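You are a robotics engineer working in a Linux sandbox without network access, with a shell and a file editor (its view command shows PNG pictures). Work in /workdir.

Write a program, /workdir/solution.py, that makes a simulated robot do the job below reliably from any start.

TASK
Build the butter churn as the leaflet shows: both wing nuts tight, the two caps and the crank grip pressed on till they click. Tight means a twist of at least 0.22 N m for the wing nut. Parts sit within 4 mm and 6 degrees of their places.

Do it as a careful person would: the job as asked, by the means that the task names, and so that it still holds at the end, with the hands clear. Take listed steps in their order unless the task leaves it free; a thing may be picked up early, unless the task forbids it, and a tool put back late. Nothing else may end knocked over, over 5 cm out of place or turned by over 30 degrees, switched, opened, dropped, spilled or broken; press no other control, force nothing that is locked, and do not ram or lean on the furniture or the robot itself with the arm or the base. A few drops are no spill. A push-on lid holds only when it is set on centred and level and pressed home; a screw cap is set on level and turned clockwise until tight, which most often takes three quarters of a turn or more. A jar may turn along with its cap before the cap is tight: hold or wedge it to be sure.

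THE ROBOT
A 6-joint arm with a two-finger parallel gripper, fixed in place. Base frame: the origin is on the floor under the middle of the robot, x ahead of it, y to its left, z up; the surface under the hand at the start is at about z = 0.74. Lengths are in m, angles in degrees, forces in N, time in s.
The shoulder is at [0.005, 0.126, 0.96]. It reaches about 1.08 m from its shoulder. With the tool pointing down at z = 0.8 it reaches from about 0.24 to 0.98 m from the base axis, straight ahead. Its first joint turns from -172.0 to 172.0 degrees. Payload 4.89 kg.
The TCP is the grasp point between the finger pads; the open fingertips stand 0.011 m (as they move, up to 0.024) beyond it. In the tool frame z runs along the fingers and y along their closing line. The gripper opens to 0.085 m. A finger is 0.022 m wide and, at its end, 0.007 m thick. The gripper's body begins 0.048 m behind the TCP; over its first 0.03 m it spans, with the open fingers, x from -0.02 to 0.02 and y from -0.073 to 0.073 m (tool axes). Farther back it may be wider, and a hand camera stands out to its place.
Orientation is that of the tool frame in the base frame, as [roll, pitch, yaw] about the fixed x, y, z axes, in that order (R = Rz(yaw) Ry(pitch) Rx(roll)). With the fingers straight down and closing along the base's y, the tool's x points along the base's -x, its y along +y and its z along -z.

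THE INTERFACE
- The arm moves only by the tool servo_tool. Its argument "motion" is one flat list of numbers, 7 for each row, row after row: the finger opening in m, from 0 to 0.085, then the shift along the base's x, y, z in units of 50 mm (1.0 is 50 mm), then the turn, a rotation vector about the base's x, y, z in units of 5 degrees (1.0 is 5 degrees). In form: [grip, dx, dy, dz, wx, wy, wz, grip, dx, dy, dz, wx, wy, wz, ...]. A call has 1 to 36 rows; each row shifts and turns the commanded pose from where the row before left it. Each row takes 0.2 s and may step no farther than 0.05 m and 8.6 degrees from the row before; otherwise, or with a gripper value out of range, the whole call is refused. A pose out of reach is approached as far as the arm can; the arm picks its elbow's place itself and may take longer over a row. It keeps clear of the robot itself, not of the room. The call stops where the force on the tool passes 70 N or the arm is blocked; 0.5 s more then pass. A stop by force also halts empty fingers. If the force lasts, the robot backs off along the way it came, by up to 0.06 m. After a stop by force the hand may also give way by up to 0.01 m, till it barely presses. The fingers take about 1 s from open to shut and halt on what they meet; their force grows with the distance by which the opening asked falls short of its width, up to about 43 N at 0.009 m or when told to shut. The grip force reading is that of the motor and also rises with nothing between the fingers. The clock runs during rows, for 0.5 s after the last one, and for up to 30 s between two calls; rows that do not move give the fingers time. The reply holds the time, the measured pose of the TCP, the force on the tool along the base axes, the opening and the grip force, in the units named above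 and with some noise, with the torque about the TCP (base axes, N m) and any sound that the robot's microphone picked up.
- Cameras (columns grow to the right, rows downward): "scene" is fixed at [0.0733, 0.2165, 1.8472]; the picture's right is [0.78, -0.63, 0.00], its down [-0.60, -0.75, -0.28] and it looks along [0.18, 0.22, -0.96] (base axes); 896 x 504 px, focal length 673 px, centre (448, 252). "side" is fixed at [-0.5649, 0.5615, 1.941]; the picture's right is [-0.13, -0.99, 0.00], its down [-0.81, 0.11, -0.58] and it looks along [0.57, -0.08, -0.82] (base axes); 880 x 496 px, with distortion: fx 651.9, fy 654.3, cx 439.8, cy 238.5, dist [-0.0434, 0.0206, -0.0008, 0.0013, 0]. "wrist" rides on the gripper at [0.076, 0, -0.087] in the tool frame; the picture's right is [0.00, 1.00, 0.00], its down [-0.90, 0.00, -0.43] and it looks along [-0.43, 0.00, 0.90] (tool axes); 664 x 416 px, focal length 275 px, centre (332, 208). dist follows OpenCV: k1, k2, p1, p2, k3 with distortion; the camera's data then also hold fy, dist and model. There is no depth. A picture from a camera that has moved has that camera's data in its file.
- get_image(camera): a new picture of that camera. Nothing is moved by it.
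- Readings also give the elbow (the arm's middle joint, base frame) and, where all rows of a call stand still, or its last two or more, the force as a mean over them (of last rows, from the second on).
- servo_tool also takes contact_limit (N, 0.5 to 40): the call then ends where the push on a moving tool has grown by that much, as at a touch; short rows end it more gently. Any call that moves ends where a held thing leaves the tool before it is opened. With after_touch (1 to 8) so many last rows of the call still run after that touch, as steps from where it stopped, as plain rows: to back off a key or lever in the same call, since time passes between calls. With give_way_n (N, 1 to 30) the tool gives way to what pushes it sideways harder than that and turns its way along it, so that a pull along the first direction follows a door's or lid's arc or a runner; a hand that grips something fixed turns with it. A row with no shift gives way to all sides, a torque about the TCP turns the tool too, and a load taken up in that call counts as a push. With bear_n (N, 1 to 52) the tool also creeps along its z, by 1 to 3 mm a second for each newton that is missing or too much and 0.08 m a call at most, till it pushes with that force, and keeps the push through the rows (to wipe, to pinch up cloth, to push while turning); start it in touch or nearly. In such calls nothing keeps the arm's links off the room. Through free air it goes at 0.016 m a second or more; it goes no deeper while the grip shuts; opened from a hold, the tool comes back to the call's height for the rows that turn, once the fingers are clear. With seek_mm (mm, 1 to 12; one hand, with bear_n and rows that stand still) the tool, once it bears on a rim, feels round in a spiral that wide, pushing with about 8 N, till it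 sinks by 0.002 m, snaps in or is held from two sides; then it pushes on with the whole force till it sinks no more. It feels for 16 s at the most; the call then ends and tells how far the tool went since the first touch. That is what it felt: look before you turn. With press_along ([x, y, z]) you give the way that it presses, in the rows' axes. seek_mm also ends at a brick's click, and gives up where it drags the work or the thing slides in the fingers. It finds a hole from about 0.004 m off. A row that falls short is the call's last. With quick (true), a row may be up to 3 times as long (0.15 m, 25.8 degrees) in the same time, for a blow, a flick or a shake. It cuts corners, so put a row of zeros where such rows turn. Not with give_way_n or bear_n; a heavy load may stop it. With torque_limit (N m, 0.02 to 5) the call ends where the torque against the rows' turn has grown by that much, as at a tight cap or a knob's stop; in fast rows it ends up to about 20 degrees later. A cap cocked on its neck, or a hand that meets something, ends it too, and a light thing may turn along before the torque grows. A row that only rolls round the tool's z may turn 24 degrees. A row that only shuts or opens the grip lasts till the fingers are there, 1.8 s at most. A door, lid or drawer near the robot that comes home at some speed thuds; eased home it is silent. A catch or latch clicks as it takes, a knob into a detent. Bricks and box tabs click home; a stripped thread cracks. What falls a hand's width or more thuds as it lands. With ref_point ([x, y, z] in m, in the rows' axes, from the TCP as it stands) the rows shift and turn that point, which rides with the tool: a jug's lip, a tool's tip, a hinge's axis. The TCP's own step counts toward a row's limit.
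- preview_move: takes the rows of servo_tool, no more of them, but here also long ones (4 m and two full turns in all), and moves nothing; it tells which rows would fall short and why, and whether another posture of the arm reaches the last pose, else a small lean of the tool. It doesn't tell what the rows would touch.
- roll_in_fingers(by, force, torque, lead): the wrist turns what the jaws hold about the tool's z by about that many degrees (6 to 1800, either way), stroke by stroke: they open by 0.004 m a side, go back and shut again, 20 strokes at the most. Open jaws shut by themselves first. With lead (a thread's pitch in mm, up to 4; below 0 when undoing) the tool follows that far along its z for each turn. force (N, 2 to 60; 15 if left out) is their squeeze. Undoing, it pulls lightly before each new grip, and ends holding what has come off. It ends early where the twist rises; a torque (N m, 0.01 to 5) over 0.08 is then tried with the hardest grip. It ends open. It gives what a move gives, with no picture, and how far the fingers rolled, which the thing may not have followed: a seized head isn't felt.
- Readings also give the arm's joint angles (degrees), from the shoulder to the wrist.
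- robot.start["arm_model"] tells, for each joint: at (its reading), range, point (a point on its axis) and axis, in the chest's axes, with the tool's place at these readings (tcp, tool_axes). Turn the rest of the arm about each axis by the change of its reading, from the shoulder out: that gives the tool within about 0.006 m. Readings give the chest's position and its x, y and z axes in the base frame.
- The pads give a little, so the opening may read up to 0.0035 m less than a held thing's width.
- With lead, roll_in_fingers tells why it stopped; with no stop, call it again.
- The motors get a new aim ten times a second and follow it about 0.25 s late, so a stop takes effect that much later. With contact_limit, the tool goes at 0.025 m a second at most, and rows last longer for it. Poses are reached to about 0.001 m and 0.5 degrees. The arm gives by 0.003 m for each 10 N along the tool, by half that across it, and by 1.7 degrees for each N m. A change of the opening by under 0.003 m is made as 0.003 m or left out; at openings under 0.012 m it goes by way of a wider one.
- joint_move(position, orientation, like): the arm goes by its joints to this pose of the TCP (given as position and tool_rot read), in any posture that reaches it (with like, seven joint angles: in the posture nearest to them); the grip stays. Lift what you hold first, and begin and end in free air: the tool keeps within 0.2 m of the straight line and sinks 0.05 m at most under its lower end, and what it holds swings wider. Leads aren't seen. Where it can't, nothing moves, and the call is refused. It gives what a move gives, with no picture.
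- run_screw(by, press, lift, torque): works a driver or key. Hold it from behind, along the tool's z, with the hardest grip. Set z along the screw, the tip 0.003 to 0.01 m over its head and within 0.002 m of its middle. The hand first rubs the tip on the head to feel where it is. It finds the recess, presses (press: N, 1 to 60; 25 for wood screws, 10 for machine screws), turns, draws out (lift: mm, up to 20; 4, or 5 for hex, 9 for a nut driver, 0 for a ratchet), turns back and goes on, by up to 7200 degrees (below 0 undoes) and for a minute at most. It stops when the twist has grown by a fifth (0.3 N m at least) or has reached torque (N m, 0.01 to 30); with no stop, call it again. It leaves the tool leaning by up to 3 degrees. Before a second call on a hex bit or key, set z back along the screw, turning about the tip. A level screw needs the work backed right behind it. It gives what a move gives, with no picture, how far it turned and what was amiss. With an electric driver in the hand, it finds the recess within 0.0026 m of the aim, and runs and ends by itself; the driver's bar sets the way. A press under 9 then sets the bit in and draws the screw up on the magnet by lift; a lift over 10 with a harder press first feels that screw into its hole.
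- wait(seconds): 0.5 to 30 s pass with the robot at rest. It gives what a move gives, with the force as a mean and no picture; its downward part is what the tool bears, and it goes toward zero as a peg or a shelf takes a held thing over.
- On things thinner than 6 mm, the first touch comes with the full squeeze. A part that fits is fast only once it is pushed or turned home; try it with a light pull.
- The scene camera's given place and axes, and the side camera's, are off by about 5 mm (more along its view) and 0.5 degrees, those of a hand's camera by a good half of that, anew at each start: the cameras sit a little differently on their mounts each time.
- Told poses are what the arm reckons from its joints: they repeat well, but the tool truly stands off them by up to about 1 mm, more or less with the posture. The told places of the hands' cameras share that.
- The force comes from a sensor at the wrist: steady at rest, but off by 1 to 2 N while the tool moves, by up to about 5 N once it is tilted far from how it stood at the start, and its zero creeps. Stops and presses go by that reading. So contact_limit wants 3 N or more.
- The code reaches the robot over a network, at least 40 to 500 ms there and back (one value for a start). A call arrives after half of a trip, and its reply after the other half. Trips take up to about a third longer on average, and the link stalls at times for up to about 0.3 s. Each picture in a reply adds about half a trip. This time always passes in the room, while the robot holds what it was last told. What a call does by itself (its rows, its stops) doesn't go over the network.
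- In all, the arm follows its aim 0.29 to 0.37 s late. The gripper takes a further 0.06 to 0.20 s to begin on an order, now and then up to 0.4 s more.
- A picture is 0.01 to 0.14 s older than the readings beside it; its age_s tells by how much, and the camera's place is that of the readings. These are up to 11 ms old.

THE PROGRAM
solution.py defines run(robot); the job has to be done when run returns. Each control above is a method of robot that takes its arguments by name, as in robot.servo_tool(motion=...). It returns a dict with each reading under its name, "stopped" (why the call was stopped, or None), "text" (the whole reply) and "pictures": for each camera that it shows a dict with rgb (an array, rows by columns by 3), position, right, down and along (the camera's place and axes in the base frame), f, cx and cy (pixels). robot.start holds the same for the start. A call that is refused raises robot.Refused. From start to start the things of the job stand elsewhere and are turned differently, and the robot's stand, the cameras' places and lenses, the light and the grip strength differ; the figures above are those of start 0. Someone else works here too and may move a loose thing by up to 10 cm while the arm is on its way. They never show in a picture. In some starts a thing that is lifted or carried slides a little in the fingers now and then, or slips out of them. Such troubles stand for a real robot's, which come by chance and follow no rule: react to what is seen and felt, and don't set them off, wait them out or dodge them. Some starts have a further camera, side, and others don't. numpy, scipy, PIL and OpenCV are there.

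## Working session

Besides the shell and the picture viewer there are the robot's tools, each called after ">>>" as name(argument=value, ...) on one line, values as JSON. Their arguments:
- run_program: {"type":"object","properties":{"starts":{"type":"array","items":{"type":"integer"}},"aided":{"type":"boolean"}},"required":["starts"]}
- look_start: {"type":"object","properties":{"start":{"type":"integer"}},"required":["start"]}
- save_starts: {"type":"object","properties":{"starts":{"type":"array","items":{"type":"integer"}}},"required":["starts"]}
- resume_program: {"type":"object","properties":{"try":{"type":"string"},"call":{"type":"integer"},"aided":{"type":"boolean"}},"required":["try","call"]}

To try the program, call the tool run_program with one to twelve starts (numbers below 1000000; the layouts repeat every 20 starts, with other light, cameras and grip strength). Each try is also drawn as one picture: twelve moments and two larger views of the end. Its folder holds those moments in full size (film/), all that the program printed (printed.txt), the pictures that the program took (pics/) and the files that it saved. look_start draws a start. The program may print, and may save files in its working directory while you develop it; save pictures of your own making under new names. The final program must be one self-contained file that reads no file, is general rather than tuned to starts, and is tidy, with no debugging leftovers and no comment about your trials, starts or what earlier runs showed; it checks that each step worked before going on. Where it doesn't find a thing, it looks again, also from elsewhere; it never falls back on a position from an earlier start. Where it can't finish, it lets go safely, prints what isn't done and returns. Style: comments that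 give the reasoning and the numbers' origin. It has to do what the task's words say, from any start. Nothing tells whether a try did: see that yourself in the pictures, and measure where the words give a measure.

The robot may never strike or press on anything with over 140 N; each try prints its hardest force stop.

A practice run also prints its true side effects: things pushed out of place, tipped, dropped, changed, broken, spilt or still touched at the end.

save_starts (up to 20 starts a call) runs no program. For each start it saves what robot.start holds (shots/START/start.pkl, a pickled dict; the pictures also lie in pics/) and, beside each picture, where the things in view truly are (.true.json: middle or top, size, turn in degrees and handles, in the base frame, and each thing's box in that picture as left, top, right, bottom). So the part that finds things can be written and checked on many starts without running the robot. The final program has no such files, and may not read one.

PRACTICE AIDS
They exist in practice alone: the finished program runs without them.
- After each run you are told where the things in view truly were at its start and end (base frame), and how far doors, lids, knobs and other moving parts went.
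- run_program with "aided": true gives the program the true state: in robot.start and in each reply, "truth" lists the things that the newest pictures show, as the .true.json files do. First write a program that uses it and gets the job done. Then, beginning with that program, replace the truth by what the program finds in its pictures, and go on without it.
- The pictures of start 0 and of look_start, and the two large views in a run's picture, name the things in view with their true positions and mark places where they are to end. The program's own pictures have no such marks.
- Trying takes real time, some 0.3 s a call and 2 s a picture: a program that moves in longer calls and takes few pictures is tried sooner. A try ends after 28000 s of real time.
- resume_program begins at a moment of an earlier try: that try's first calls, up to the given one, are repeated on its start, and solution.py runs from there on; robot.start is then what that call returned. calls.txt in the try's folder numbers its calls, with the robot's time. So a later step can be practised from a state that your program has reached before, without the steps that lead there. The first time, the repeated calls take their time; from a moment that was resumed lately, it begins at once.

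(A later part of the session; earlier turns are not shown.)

>>> run_program(starts=[500,502,505,507,509,511,512,513,514,516,517,519])

```text
start 500: the program ran to its end; ended at 1268 s after 563 calls; force stops 0; side effects: none; picture: runs/046_start500/film.png
truly, at the start (base frame, m): churn stand middle [0.273, 0.418, 0.83], turned -34.0 degrees; rubber seat middle [0.174, 0.703, 0.754], turned -31.0 degrees; churn pot middle [0.042, 0.778, 0.796], turned -31.0 degrees; square shaft middle [0.098, 0.51, 0.83], turned -31.0 degrees; wooden dasher middle [0.035, 0.56, 0.754], turned -31.0 degrees; wooden dasher middle [0.114, 0.613, 0.754], turned -31.0 degrees; wooden spacer middle [0.359, 0.209, 0.754], turned -43.0 degrees; splash lid middle [-0.044, 0.642, 0.754], turned -31.0 degrees; churn bridge middle [0.587, 0.285, 0.777], turned -43.0 degrees; flanged bush middle [0.403, 0.256, 0.75], turned -43.0 degrees; small gear middle [0.41, 0.161, 0.756], turned -43.0 degrees; thrust washer middle [0.454, 0.209, 0.754], turned -43.0 degrees; crank wheel middle [0.519, 0.08, 0.761], turned -43.0 degrees; wing nut middle [0.458, 0.308, 0.753], turned 27.0 degrees; wing nut middle [0.51, 0.273, 0.753], turned 27.0 degrees; shaft cap middle [0.506, 0.181, 0.751], turned -43.0 degrees
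truly, at the end (base frame, m): churn stand middle [0.273, 0.417, 0.83], turned -35.0 degrees; rubber seat middle [0.272, 0.417, 0.766], turned -134.0 degrees; churn pot middle [0.273, 0.416, 0.821], turned -106.0 degrees; square shaft middle [0.273, 0.417, 0.859], turned -125.0 degrees; wooden dasher middle [0.273, 0.417, 0.845], turned -35.0 degrees; wooden dasher middle [0.273, 0.416, 0.805], turned -34.0 degrees; wooden spacer middle [0.273, 0.416, 0.825], turned -18.0 degrees; splash lid middle [0.274, 0.416, 0.878], turned -65.0 degrees; churn bridge middle [0.259, 0.396, 0.921], turned -35.0 degrees; flanged bush middle [0.273, 0.417, 0.906], turned 28.0 degrees; small gear middle [0.273, 0.417, 0.924], turned -35.0 degrees; thrust washer middle [0.243, 0.374, 0.91], turned -13.0 degrees; crank wheel middle [0.243, 0.374, 0.929], turned -34.0 degrees; wing nut middle [0.203, 0.466, 0.917], turned 128.0 degrees; wing nut middle [0.343, 0.369, 0.917], turned 111.0 degrees; shaft cap middle [0.273, 0.417, 0.944], turned -7.0 degrees
The dasher: it has moved.
The dasher is no longer where it was.
The churn is built.

start 502: the program ran to its end; ended at 1222 s after 557 calls; force stops 0; side effects: none; picture: runs/046_start502/film.png
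truly, at the start (base frame, m): churn stand middle [0.55, 0.506, 0.83], turned -48.0 degrees; rubber seat middle [0.426, 0.688, 0.754], turned -45.0 degrees; churn pot middle [0.315, 0.792, 0.796], turned -45.0 degrees; square shaft middle [0.306, 0.518, 0.83], turned -45.0 degrees; wooden dasher middle [0.257, 0.582, 0.754], turned -45.0 degrees; wooden dasher middle [0.346, 0.615, 0.754], turned -45.0 degrees; wooden spacer middle [0.607, 0.254, 0.754], turned -51.0 degrees; splash lid middle [0.2, 0.681, 0.754], turned -45.0 degrees; churn bridge middle [0.849, 0.371, 0.777], turned 152.0 degrees; flanged bush middle [0.657, 0.295, 0.75], turned -51.0 degrees; small gear middle [0.652, 0.2, 0.756], turned -51.0 degrees; thrust washer middle [0.702, 0.241, 0.754], turned -51.0 degrees; crank wheel middle [0.749, 0.105, 0.761], turned -51.0 degrees; wing nut middle [0.719, 0.339, 0.753], turned 19.0 degrees; wing nut middle [0.766, 0.297, 0.753], turned 19.0 degrees; shaft cap middle [0.75, 0.206, 0.751], turned -51.0 degrees
truly, at the end (base frame, m): churn stand middle [0.55, 0.506, 0.83], turned -48.0 degrees; rubber seat middle [0.55, 0.506, 0.766], turned -133.0 degrees; churn pot middle [0.549, 0.506, 0.821], turned -119.0 degrees; square shaft middle [0.55, 0.507, 0.86], turned -139.0 degrees; wooden dasher middle [0.55, 0.506, 0.845], turned -49.0 degrees; wooden dasher middle [0.549, 0.506, 0.805], turned -48.0 degrees; wooden spacer middle [0.549, 0.506, 0.825], turned -33.0 degrees; splash lid middle [0.55, 0.506, 0.878], turned -78.0 degrees; churn bridge middle [0.531, 0.491, 0.921], turned -48.0 degrees; flanged bush middle [0.55, 0.507, 0.906], turned 3.0 degrees; small gear middle [0.551, 0.507, 0.924], turned -49.0 degrees; thrust washer middle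 [0.511, 0.473, 0.91], turned -24.0 degrees; crank wheel middle [0.511, 0.473, 0.929], turned -47.0 degrees; wing nut middle [0.606, 0.443, 0.917], turned 109.0 degrees; wing nut middle [0.493, 0.57, 0.917], turned 119.0 degrees; shaft cap middle [0.551, 0.507, 0.944], turned -25.0 degrees
The churn is built.

start 505: the program ran to its end; ended at 1219 s after 548 calls; force stops 0; side effects: none; picture: runs/046_start505/film.png
truly, at the start (base frame, m): churn stand middle [0.439, 0.519, 0.83], turned -29.0 degrees; rubber seat middle [0.332, 0.738, 0.754], turned -42.0 degrees; churn pot middle [0.215, 0.866, 0.796], turned -43.0 degrees; square shaft middle [0.22, 0.563, 0.83], turned -42.0 degrees; wooden dasher middle [0.167, 0.624, 0.754], turned -42.0 degrees; wooden dasher middle [0.255, 0.662, 0.754], turned -42.0 degrees; wooden spacer middle [0.49, 0.279, 0.754], turned -52.0 degrees; splash lid middle [0.106, 0.721, 0.754], turned -42.0 degrees; churn bridge middle [0.8, 0.362, 0.773], turned 144.0 degrees; flanged bush middle [0.541, 0.319, 0.75], turned -52.0 degrees; small gear middle [0.533, 0.224, 0.756], turned -52.0 degrees; thrust washer middle [0.585, 0.264, 0.754], turned -52.0 degrees; crank wheel middle [0.628, 0.127, 0.761], turned -52.0 degrees; wing nut middle [0.604, 0.362, 0.753], turned 18.0 degrees; wing nut middle [0.65, 0.319, 0.753], turned 18.0 degrees; shaft cap middle [0.632, 0.229, 0.751], turned -52.0 degrees
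truly, at the end (base frame, m): churn stand middle [0.439, 0.519, 0.83], turned -29.0 degrees; rubber seat middle [0.439, 0.519, 0.766], turned -127.0 degrees; churn pot middle [0.44, 0.519, 0.821], turned -116.0 degrees; square shaft middle [0.439, 0.519, 0.859], turned -119.0 degrees; wooden dasher middle [0.439, 0.519, 0.845], turned -28.0 degrees; wooden dasher middle [0.439, 0.519, 0.805], turned -29.0 degrees; wooden spacer middle [0.44, 0.519, 0.825], turned -24.0 degrees; splash lid middle [0.44, 0.519, 0.878], turned -56.0 degrees; churn bridge middle [0.427, 0.497, 0.921], turned -29.0 degrees; flanged bush middle [0.44, 0.519, 0.906], turned 41.0 degrees; small gear middle [0.44, 0.52, 0.924], turned -29.0 degrees; thrust washer middle [0.414, 0.473, 0.91], turned -18.0 degrees; crank wheel middle [0.414, 0.473, 0.929], turned -28.0 degrees; wing nut middle [0.513, 0.478, 0.917], turned 136.0 degrees; wing nut middle [0.365, 0.56, 0.917], turned 132.0 degrees; shaft cap middle [0.44, 0.519, 0.944], turned -6.0 degrees
The churn is built.

start 507: the program ran to its end; ended at 1467 s after 598 calls; force stops 0; side effects: none; picture: runs/046_start507/film.png
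truly, at the start (base frame, m): churn stand middle [0.263, 0.489, 0.83], turned -50.0 degrees; rubber seat middle [0.188, 0.774, 0.754], turned -36.0 degrees; churn pot middle [0.062, 0.86, 0.796], turned -36.0 degrees; square shaft middle [0.096, 0.588, 0.83], turned -36.0 degrees; wooden dasher middle [0.037, 0.643, 0.754], turned -36.0 degrees; wooden dasher middle [0.12, 0.69, 0.754], turned -36.0 degrees; wooden spacer middle [0.323, 0.282, 0.754], turned -48.0 degrees; splash lid middle [-0.034, 0.732, 0.754], turned -36.0 degrees; churn bridge middle [0.577, 0.429, 0.777], turned 150.0 degrees; flanged bush middle [0.371, 0.325, 0.75], turned -48.0 degrees; small gear middle [0.369, 0.23, 0.756], turned -48.0 degrees; thrust washer middle [0.418, 0.273, 0.754], turned -48.0 degrees; crank wheel middle [0.47, 0.139, 0.761], turned -48.0 degrees; wing nut middle [0.431, 0.371, 0.753], turned 22.0 degrees; wing nut middle [0.479, 0.331, 0.753], turned 22.0 degrees; shaft cap middle [0.467, 0.24, 0.751], turned -48.0 degrees
truly, at the end (base frame, m): churn stand middle [0.263, 0.489, 0.83], turned -50.0 degrees; rubber seat middle [0.262, 0.488, 0.766], turned -157.0 degrees; churn pot middle [0.263, 0.488, 0.821], turned -126.0 degrees; square shaft middle [0.262, 0.488, 0.859], turned -141.0 degrees; wooden dasher middle [0.262, 0.488, 0.845], turned -53.0 degrees; wooden dasher middle [0.262, 0.488, 0.805], turned -48.0 degrees; wooden spacer middle [0.263, 0.488, 0.825], turned -45.0 degrees; splash lid middle [0.263, 0.488, 0.878], turned -86.0 degrees; churn bridge middle [0.244, 0.472, 0.921], turned -50.0 degrees; flanged bush middle [0.263, 0.488, 0.906], turned -115.0 degrees; small gear middle [0.263, 0.488, 0.924], turned -50.0 degrees; thrust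 washer middle [0.223, 0.455, 0.91], turned -36.0 degrees; crank wheel middle [0.223, 0.455, 0.929], turned -50.0 degrees; wing nut middle [0.317, 0.423, 0.917], turned 113.0 degrees; wing nut middle [0.209, 0.554, 0.917], turned 117.0 degrees; shaft cap middle [0.262, 0.488, 0.944], turned -26.0 degrees
The shaft: the shaft is nowhere to be seen.
The churn is built.

start 509: the program ran to its end; ended at 1457 s after 553 calls; force stops 0; side effects: none; picture: runs/046_start509/film.png
truly, at the start (base frame, m): churn stand middle [0.445, 0.439, 0.83], turned -38.0 degrees; rubber seat middle [0.35, 0.701, 0.754], turned -41.0 degrees; churn pot middle [0.237, 0.789, 0.796], turned -56.0 degrees; square shaft middle [0.242, 0.523, 0.83], turned -41.0 degrees; wooden dasher middle [0.188, 0.583, 0.754], turned -41.0 degrees; wooden dasher middle [0.276, 0.623, 0.754], turned -41.0 degrees; wooden spacer middle [0.499, 0.234, 0.754], turned -45.0 degrees; splash lid middle [0.125, 0.678, 0.754], turned -41.0 degrees; churn bridge middle [0.791, 0.292, 0.777], turned -39.0 degrees; flanged bush middle [0.545, 0.28, 0.75], turned -45.0 degrees; small gear middle [0.548, 0.185, 0.756], turned -45.0 degrees; thrust washer middle [0.594, 0.231, 0.754], turned -45.0 degrees; crank wheel middle [0.654, 0.1, 0.761], turned -45.0 degrees; wing nut middle [0.602, 0.33, 0.753], turned 25.0 degrees; wing nut middle [0.652, 0.293, 0.753], turned 25.0 degrees; shaft cap middle [0.645, 0.201, 0.751], turned -45.0 degrees
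truly, at the end (base frame, m): churn stand middle [0.445, 0.439, 0.83], turned -38.0 degrees; rubber seat middle [0.445, 0.439, 0.766], turned -135.0 degrees; churn pot middle [0.445, 0.439, 0.821], turned -123.0 degrees; square shaft middle [0.445, 0.439, 0.859], turned -127.0 degrees; wooden dasher middle [0.445, 0.44, 0.845], turned -37.0 degrees; wooden dasher middle [0.445, 0.439, 0.805], turned -37.0 degrees; wooden spacer middle [0.445, 0.44, 0.825], turned -31.0 degrees; splash lid middle [0.446, 0.439, 0.878], turned -60.0 degrees; churn bridge middle [0.43, 0.42, 0.921], turned -38.0 degrees; flanged bush middle [0.446, 0.44, 0.906], turned 22.0 degrees; small gear middle [0.446, 0.439, 0.924], turned -37.0 degrees; thrust washer middle [0.413, 0.398, 0.91], turned -37.0 degrees; crank wheel middle [0.414, 0.399, 0.929], turned -38.0 degrees; wing nut middle [0.512, 0.387, 0.917], turned 128.0 degrees; wing nut middle [0.378, 0.491, 0.917], turned -66.0 degrees; shaft cap middle [0.445, 0.439, 0.944], turned -9.0 degrees
The wing nut: a move was cut short (stopped in row 7: the held thing left the tool; the commanded pose is now the measured one).
The churn is built.

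start 511: the program ran to its end; ended at 1314 s after 567 calls; force stops 0; side effects: none; picture: runs/046_start511/film.png
truly, at the start (base frame, m): churn stand middle [0.457, 0.49, 0.83], turned -41.0 degrees; rubber seat middle [0.375, 0.728, 0.754], turned -40.0 degrees; churn pot middle [0.256, 0.823, 0.796], turned -40.0 degrees; square shaft middle [0.269, 0.549, 0.83], turned -40.0 degrees; wooden dasher middle [0.215, 0.609, 0.754], turned -40.0 degrees; wooden dasher middle [0.301, 0.649, 0.754], turned -40.0 degrees; wooden spacer middle [0.486, 0.245, 0.754], turned -47.0 degrees; splash lid middle [0.15, 0.703, 0.754], turned -40.0 degrees; churn bridge middle [0.807, 0.338, 0.774], turned 177.0 degrees; flanged bush middle [0.534, 0.29, 0.75], turned -47.0 degrees; small gear middle [0.534, 0.194, 0.756], turned -47.0 degrees; thrust washer middle [0.582, 0.239, 0.754], turned -47.0 degrees; crank wheel middle [0.638, 0.106, 0.761], turned -47.0 degrees; wing nut middle [0.592, 0.338, 0.753], turned 23.0 degrees; wing nut middle [0.642, 0.299, 0.753], turned 23.0 degrees; shaft cap middle [0.632, 0.208, 0.751], turned -47.0 degrees
truly, at the end (base frame, m): churn stand middle [0.457, 0.491, 0.83], turned -41.0 degrees; rubber seat middle [0.457, 0.49, 0.766], turned -137.0 degrees; churn pot middle [0.458, 0.49, 0.821], turned -107.0 degrees; square shaft middle [0.457, 0.49, 0.859], turned -131.0 degrees; wooden dasher middle [0.457, 0.49, 0.845], turned -42.0 degrees; wooden dasher middle [0.457, 0.491, 0.805], turned -41.0 degrees; wooden spacer middle [0.458, 0.491, 0.825], turned -35.0 degrees; splash lid middle [0.459, 0.491, 0.878], turned -64.0 degrees; churn bridge middle [0.441, 0.472, 0.921], turned -41.0 degrees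; flanged bush middle [0.458, 0.491, 0.906], turned 16.0 degrees; small gear middle [0.458, 0.491, 0.924], turned -41.0 degrees; thrust washer middle [0.424, 0.452, 0.91], turned -23.0 degrees; crank wheel middle [0.424, 0.452, 0.929], turned -41.0 degrees; wing nut middle [0.522, 0.435, 0.917], turned 127.0 degrees; wing nut middle [0.393, 0.546, 0.917], turned 124.0 degrees; shaft cap middle [0.457, 0.491, 0.944], turned -13.0 degrees
The churn is built.

start 512: the program ran to its end; ended at 1182 s after 541 calls; force stops 0; side effects: none; picture: runs/046_start512/film.png
truly, at the start (base frame, m): churn stand middle [0.35, 0.504, 0.83], turned -60.0 degrees; rubber seat middle [0.241, 0.71, 0.754], turned -45.0 degrees; churn pot middle [0.13, 0.814, 0.796], turned -45.0 degrees; square shaft middle [0.121, 0.541, 0.83], turned -45.0 degrees; wooden dasher middle [0.071, 0.604, 0.754], turned -45.0 degrees; wooden dasher middle [0.161, 0.638, 0.754], turned -45.0 degrees; wooden spacer middle [0.423, 0.236, 0.754], turned -38.0 degrees; splash lid middle [0.015, 0.703, 0.754], turned -45.0 degrees; churn bridge middle [0.752, 0.334, 0.777], turned 36.0 degrees; flanged bush middle [0.463, 0.287, 0.75], turned -38.0 degrees; small gear middle [0.478, 0.193, 0.756], turned -38.0 degrees; thrust washer middle [0.518, 0.244, 0.754], turned -38.0 degrees; crank wheel middle [0.593, 0.121, 0.761], turned -38.0 degrees; wing nut middle [0.514, 0.343, 0.753], turned 32.0 degrees; wing nut middle [0.569, 0.312, 0.753], turned 32.0 degrees; shaft cap middle [0.572, 0.22, 0.751], turned -38.0 degrees
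truly, at the end (base frame, m): churn stand middle [0.35, 0.504, 0.83], turned -60.0 degrees; rubber seat middle [0.35, 0.504, 0.766], turned -162.0 degrees; churn pot middle [0.349, 0.503, 0.821], turned -146.0 degrees; square shaft middle [0.35, 0.505, 0.86], turned -151.0 degrees; wooden dasher middle [0.349, 0.504, 0.805], turned -61.0 degrees; wooden dasher middle [0.35, 0.504, 0.845], turned -62.0 degrees; wooden spacer middle [0.35, 0.504, 0.825], turned -40.0 degrees; splash lid middle [0.35, 0.504, 0.878], turned -105.0 degrees; churn bridge middle [0.328, 0.492, 0.921], turned -60.0 degrees; flanged bush middle [0.35, 0.505, 0.906], turned 9.0 degrees; small gear middle [0.351, 0.505, 0.924], turned -61.0 degrees; thrust washer middle [0.304, 0.479, 0.91], turned -38.0 degrees; crank wheel middle [0.305, 0.479, 0.929], turned -61.0 degrees; wing nut middle [0.392, 0.43, 0.917], turned 106.0 degrees; wing nut middle [0.308, 0.578, 0.917], turned 103.0 degrees; shaft cap middle [0.35, 0.505, 0.944], turned -24.0 degrees
The churn is built.

start 513: the program ran to its end; ended at 424 s after 177 calls; force stops 0; side effects: none; picture: runs/046_start513/film.png
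truly, at the start (base frame, m): churn stand middle [0.414, 0.512, 0.83], turned -45.0 degrees; rubber seat middle [0.285, 0.688, 0.754], turned -45.0 degrees; churn pot middle [0.158, 0.79, 0.796], turned 47.0 degrees; square shaft middle [0.165, 0.518, 0.83], turned -45.0 degrees; wooden dasher middle [0.115, 0.582, 0.754], turned -45.0 degrees; wooden dasher middle [0.205, 0.615, 0.754], turned -45.0 degrees; wooden spacer middle [0.455, 0.224, 0.754], turned -40.0 degrees; splash lid middle [0.059, 0.681, 0.754], turned -45.0 degrees; churn bridge middle [0.769, 0.277, 0.777], turned -24.0 degrees; flanged bush middle [0.497, 0.274, 0.75], turned -40.0 degrees; small gear middle [0.509, 0.179, 0.756], turned -40.0 degrees; thrust washer middle [0.551, 0.228, 0.754], turned -40.0 degrees; crank wheel middle [0.621, 0.103, 0.761], turned -40.0 degrees; wing nut middle [0.549, 0.328, 0.753], turned 30.0 degrees; wing nut middle [0.603, 0.295, 0.753], turned 30.0 degrees; shaft cap middle [0.604, 0.203, 0.751], turned -40.0 degrees
truly, at the end (base frame, m): churn stand middle [0.414, 0.512, 0.83], turned -45.0 degrees; rubber seat middle [0.413, 0.512, 0.766], turned -146.0 degrees; churn pot middle [0.414, 0.511, 0.821], turned -38.0 degrees; square shaft middle [0.413, 0.511, 0.859], turned -136.0 degrees; wooden dasher middle [0.413, 0.511, 0.805], turned -46.0 degrees; wooden dasher middle [0.205, 0.615, 0.754], turned -45.0 degrees; wooden spacer middle [0.414, 0.511, 0.825], turned -35.0 degrees; splash lid middle [0.059, 0.681, 0.754], turned -45.0 degrees; churn bridge middle [0.769, 0.277, 0.777], turned -24.0 degrees; flanged bush middle [0.497, 0.274, 0.75], turned -40.0 degrees; small gear middle [0.509, 0.179, 0.756], turned -40.0 degrees; thrust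 washer middle [0.551, 0.228, 0.754], turned -40.0 degrees; crank wheel middle [0.621, 0.103, 0.761], turned -40.0 degrees; wing nut middle [0.549, 0.328, 0.753], turned 30.0 degrees; wing nut middle [0.603, 0.295, 0.753], turned 30.0 degrees; shaft cap middle [0.604, 0.203, 0.751], turned -40.0 degrees
The spacer: it sits off its place.
The spacer: the hand met something on its way down.
The spacer: the hand met something on its way down.
The spacer: the hand met something on its way down.
The spacer: the hand met something on its way down.
The spacer: the hand met something on its way down.
Given up: the spacer could not be built in. Not built in: spacer, dasher, splash lid, bridge, thrust washer, flanged bush, wing nut, wing nut, small gear, crank wheel, black cap, yellow cap, crank grip.

start 514: the program ran to its end; ended at 1265 s after 546 calls; force stops 0; side effects: none; picture: runs/046_start514/film.png
truly, at the start (base frame, m): churn stand middle [0.374, 0.592, 0.83], turned -49.0 degrees; rubber seat middle [0.244, 0.806, 0.754], turned -40.0 degrees; churn pot middle [0.125, 0.901, 0.796], turned -40.0 degrees; square shaft middle [0.139, 0.627, 0.83], turned -40.0 degrees; wooden dasher middle [0.084, 0.686, 0.754], turned -40.0 degrees; wooden dasher middle [0.171, 0.727, 0.754], turned -40.0 degrees; wooden spacer middle [0.404, 0.357, 0.754], turned -44.0 degrees; splash lid middle [0.019, 0.78, 0.754], turned -40.0 degrees; churn bridge middle [0.635, 0.428, 0.777], turned -44.0 degrees; flanged bush middle [0.45, 0.404, 0.75], turned -44.0 degrees; small gear middle [0.454, 0.308, 0.756], turned -44.0 degrees; thrust washer middle [0.5, 0.355, 0.754], turned -44.0 degrees; crank wheel middle [0.561, 0.225, 0.761], turned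 -44.0 degrees; wing nut middle [0.506, 0.454, 0.753], turned 26.0 degrees; wing nut middle [0.557, 0.418, 0.753], turned 26.0 degrees; shaft cap middle [0.551, 0.326, 0.751], turned -44.0 degrees
truly, at the end (base frame, m): churn stand middle [0.374, 0.592, 0.83], turned -49.0 degrees; rubber seat middle [0.373, 0.592, 0.766], turned -159.0 degrees; churn pot middle [0.374, 0.591, 0.821], turned -130.0 degrees; square shaft middle [0.373, 0.592, 0.859], turned -139.0 degrees; wooden dasher middle [0.373, 0.592, 0.845], turned -50.0 degrees; wooden dasher middle [0.374, 0.592, 0.805], turned -49.0 degrees; wooden spacer middle [0.374, 0.592, 0.825], turned -63.0 degrees; splash lid middle [0.375, 0.591, 0.878], turned -89.0 degrees; churn bridge middle [0.355, 0.577, 0.921], turned -49.0 degrees; flanged bush middle [0.374, 0.593, 0.906], turned 13.0 degrees; small gear middle [0.374, 0.593, 0.924], turned -49.0 degrees; thrust washer middle [0.334, 0.559, 0.91], turned -28.0 degrees; crank wheel middle [0.335, 0.559, 0.929], turned -48.0 degrees; wing nut middle [0.318, 0.656, 0.917], turned 117.0 degrees; wing nut middle [0.43, 0.528, 0.917], turned 114.0 degrees; shaft cap middle [0.374, 0.593, 0.944], turned -33.0 degrees
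The churn is built.

start 516: the program ran to its end; ended at 1387 s after 552 calls; force stops 0; side effects: none; picture: runs/046_start516/film.png
truly, at the start (base frame, m): churn stand middle [0.363, 0.368, 0.83], turned -57.0 degrees; rubber seat middle [0.245, 0.58, 0.754], turned -42.0 degrees; churn pot middle [0.147, 0.692, 0.796], turned -15.0 degrees; square shaft middle [0.133, 0.406, 0.83], turned -42.0 degrees; wooden dasher middle [0.08, 0.467, 0.754], turned -42.0 degrees; wooden dasher middle [0.169, 0.504, 0.754], turned -42.0 degrees; wooden spacer middle [0.426, 0.143, 0.754], turned -47.0 degrees; splash lid middle [0.019, 0.563, 0.754], turned -42.0 degrees; churn bridge middle [0.66, 0.202, 0.777], turned -47.0 degrees; flanged bush middle [0.474, 0.187, 0.75], turned -47.0 degrees; small gear middle [0.473, 0.092, 0.756], turned -47.0 degrees; thrust washer middle [0.521, 0.136, 0.754], turned -47.0 degrees; crank wheel middle [0.576, 0.002, 0.761], turned -47.0 degrees; wing nut middle [0.532, 0.234, 0.753], turned 23.0 degrees; wing nut middle [0.582, 0.195, 0.753], turned 23.0 degrees; shaft cap middle [0.571, 0.104, 0.751], turned -47.0 degrees
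truly, at the end (base frame, m): churn stand middle [0.363, 0.368, 0.83], turned -57.0 degrees; rubber seat middle [0.363, 0.368, 0.766], turned -154.0 degrees; churn pot middle [0.363, 0.367, 0.821], turned -112.0 degrees; square shaft middle [0.363, 0.367, 0.859], turned -146.0 degrees; wooden dasher middle [0.363, 0.367, 0.805], turned -56.0 degrees; wooden dasher middle [0.363, 0.367, 0.845], turned -55.0 degrees; wooden spacer middle [0.363, 0.368, 0.825], turned -6.0 degrees; splash lid middle [0.363, 0.367, 0.878], turned -99.0 degrees; churn bridge middle [0.341, 0.355, 0.921], turned -57.0 degrees; flanged bush middle [0.362, 0.368, 0.906], turned -14.0 degrees; small gear middle [0.363, 0.368, 0.924], turned -56.0 degrees; thrust washer middle [0.318, 0.34, 0.91], turned -60.0 degrees; crank wheel middle [0.319, 0.34, 0.929], turned -57.0 degrees; wing nut middle [0.409, 0.296, 0.917], turned 103.0 degrees; wing nut middle [0.317, 0.439, 0.917], turned 107.0 degrees; shaft cap middle [0.363, 0.368, 0.944], turned -30.0 degrees
The churn is built.

start 517: the program ran to its end; ended at 1437 s after 576 calls; force stops 0; side effects: none; picture: runs/046_start517/film.png
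truly, at the start (base frame, m): churn stand middle [0.425, 0.49, 0.83], turned -44.0 degrees; rubber seat middle [0.309, 0.735, 0.754], turned -36.0 degrees; churn pot middle [0.183, 0.821, 0.796], turned -36.0 degrees; square shaft middle [0.216, 0.549, 0.83], turned -36.0 degrees; wooden dasher middle [0.157, 0.605, 0.754], turned -36.0 degrees; wooden dasher middle [0.241, 0.651, 0.754], turned -36.0 degrees; wooden spacer middle [0.457, 0.199, 0.754], turned -38.0 degrees; splash lid middle [0.086, 0.694, 0.754], turned -36.0 degrees; churn bridge middle [0.762, 0.222, 0.777], turned -35.0 degrees; flanged bush middle [0.497, 0.25, 0.75], turned -38.0 degrees; small gear middle [0.511, 0.155, 0.756], turned -38.0 degrees; thrust washer middle [0.552, 0.206, 0.754], turned -38.0 degrees; crank wheel middle [0.626, 0.083, 0.761], turned -38.0 degrees; wing nut middle [0.548, 0.305, 0.753], turned 32.0 degrees; wing nut middle [0.602, 0.274, 0.753], turned 32.0 degrees; shaft cap middle [0.606, 0.182, 0.751], turned -38.0 degrees
truly, at the end (base frame, m): churn stand middle [0.425, 0.49, 0.83], turned -44.0 degrees; rubber seat middle [0.425, 0.49, 0.766], turned -136.0 degrees; churn pot middle [0.425, 0.49, 0.821], turned -120.0 degrees; square shaft middle [0.426, 0.49, 0.859], turned -133.0 degrees; wooden dasher middle [0.426, 0.49, 0.845], turned -46.0 degrees; wooden dasher middle [0.426, 0.49, 0.805], turned -43.0 degrees; wooden spacer middle [0.426, 0.491, 0.825], turned -12.0 degrees; splash lid middle [0.426, 0.49, 0.878], turned -80.0 degrees; churn bridge middle [0.408, 0.472, 0.921], turned -44.0 degrees; flanged bush middle [0.426, 0.49, 0.906], turned 25.0 degrees; small gear middle [0.425, 0.491, 0.924], turned -43.0 degrees; thrust washer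 middle [0.388, 0.453, 0.91], turned -21.0 degrees; crank wheel middle [0.389, 0.453, 0.929], turned -43.0 degrees; wing nut middle [0.486, 0.431, 0.917], turned 113.0 degrees; wing nut middle [0.364, 0.549, 0.917], turned 125.0 degrees; shaft cap middle [0.425, 0.49, 0.944], turned -11.0 degrees
The dasher: it has moved.
The dasher is no longer where it was.
The churn is built.

start 519: the program ran to its end; ended at 1276 s after 536 calls; force stops 0; side effects: none; picture: runs/046_start519/film.png
truly, at the start (base frame, m): churn stand middle [0.259, 0.468, 0.83], turned -53.0 degrees; rubber seat middle [0.179, 0.723, 0.754], turned -45.0 degrees; churn pot middle [0.083, 0.837, 0.796], turned 82.0 degrees; square shaft middle [0.059, 0.554, 0.83], turned -45.0 degrees; wooden dasher middle [0.009, 0.617, 0.754], turned -45.0 degrees; wooden dasher middle [0.099, 0.651, 0.754], turned -45.0 degrees; wooden spacer middle [0.357, 0.242, 0.754], turned -40.0 degrees; splash lid middle [-0.047, 0.716, 0.754], turned -45.0 degrees; churn bridge middle [0.667, 0.284, 0.777], turned 151.0 degrees; flanged bush middle [0.399, 0.292, 0.75], turned -40.0 degrees; small gear middle [0.411, 0.197, 0.756], turned -40.0 degrees; thrust washer middle [0.453, 0.246, 0.754], turned -40.0 degrees; crank wheel middle [0.523, 0.121, 0.761], turned -40.0 degrees; wing nut middle [0.452, 0.345, 0.753], turned 30.0 degrees; wing nut middle [0.506, 0.313, 0.753], turned 30.0 degrees; shaft cap middle [0.506, 0.221, 0.751], turned -40.0 degrees
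truly, at the end (base frame, m): churn stand middle [0.259, 0.468, 0.83], turned -53.0 degrees; rubber seat middle [0.259, 0.468, 0.766], turned -168.0 degrees; churn pot middle [0.259, 0.467, 0.821], turned -10.0 degrees; square shaft middle [0.259, 0.468, 0.859], turned -142.0 degrees; wooden dasher middle [0.259, 0.467, 0.845], turned -52.0 degrees; wooden dasher middle [0.26, 0.468, 0.805], turned -52.0 degrees; wooden spacer middle [0.259, 0.468, 0.825], turned -75.0 degrees; splash lid middle [0.26, 0.468, 0.878], turned -98.0 degrees; churn bridge middle [0.24, 0.453, 0.921], turned -53.0 degrees; flanged bush middle [0.26, 0.468, 0.906], turned 16.0 degrees; small gear middle [0.26, 0.468, 0.924], turned -52.0 degrees; thrust washer middle [0.218, 0.436, 0.91], turned -32.0 degrees; crank wheel middle [0.219, 0.436, 0.929], turned -53.0 degrees; wing nut middle [0.311, 0.4, 0.917], turned 112.0 degrees; wing nut middle [0.208, 0.535, 0.917], turned 109.0 degrees; shaft cap middle [0.259, 0.468, 0.944], turned -32.0 degrees
The churn is built.
```

```bash
cd /workdir; ls; ls runs | tail -15; wc -l src/*.py solution.py; cat runs/046_start513/printed.txt | head -60
```

```text
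__pycache__
dev
pics
runs
shots
solution.py
src
start0
045_start404
045_start411
045_start416
046_start500
046_start502
046_start505
046_start507
046_start509
046_start511
046_start512
046_start513
046_start514
046_start516
046_start517
046_start519
    68 src/1_geometry.py
   171 src/2_shapes.py
   277 src/3_vision.py
   145 src/4_arm.py
   212 src/5_bench.py
   570 src/6_job.py
  1443 solution.py
  2886 total
The spacer: it sits off its place.
The spacer: the hand met something on its way down.
The spacer: the hand met something on its way down.
The spacer: the hand met something on its way down.
The spacer: the hand met something on its way down.
The spacer: the hand met something on its way down.
Given up: the spacer could not be built in. Not built in: spacer, dasher, splash lid, bridge, thrust washer, flanged bush, wing nut, wing nut, small gear, crank wheel, black cap, yellow cap, crank grip.
```

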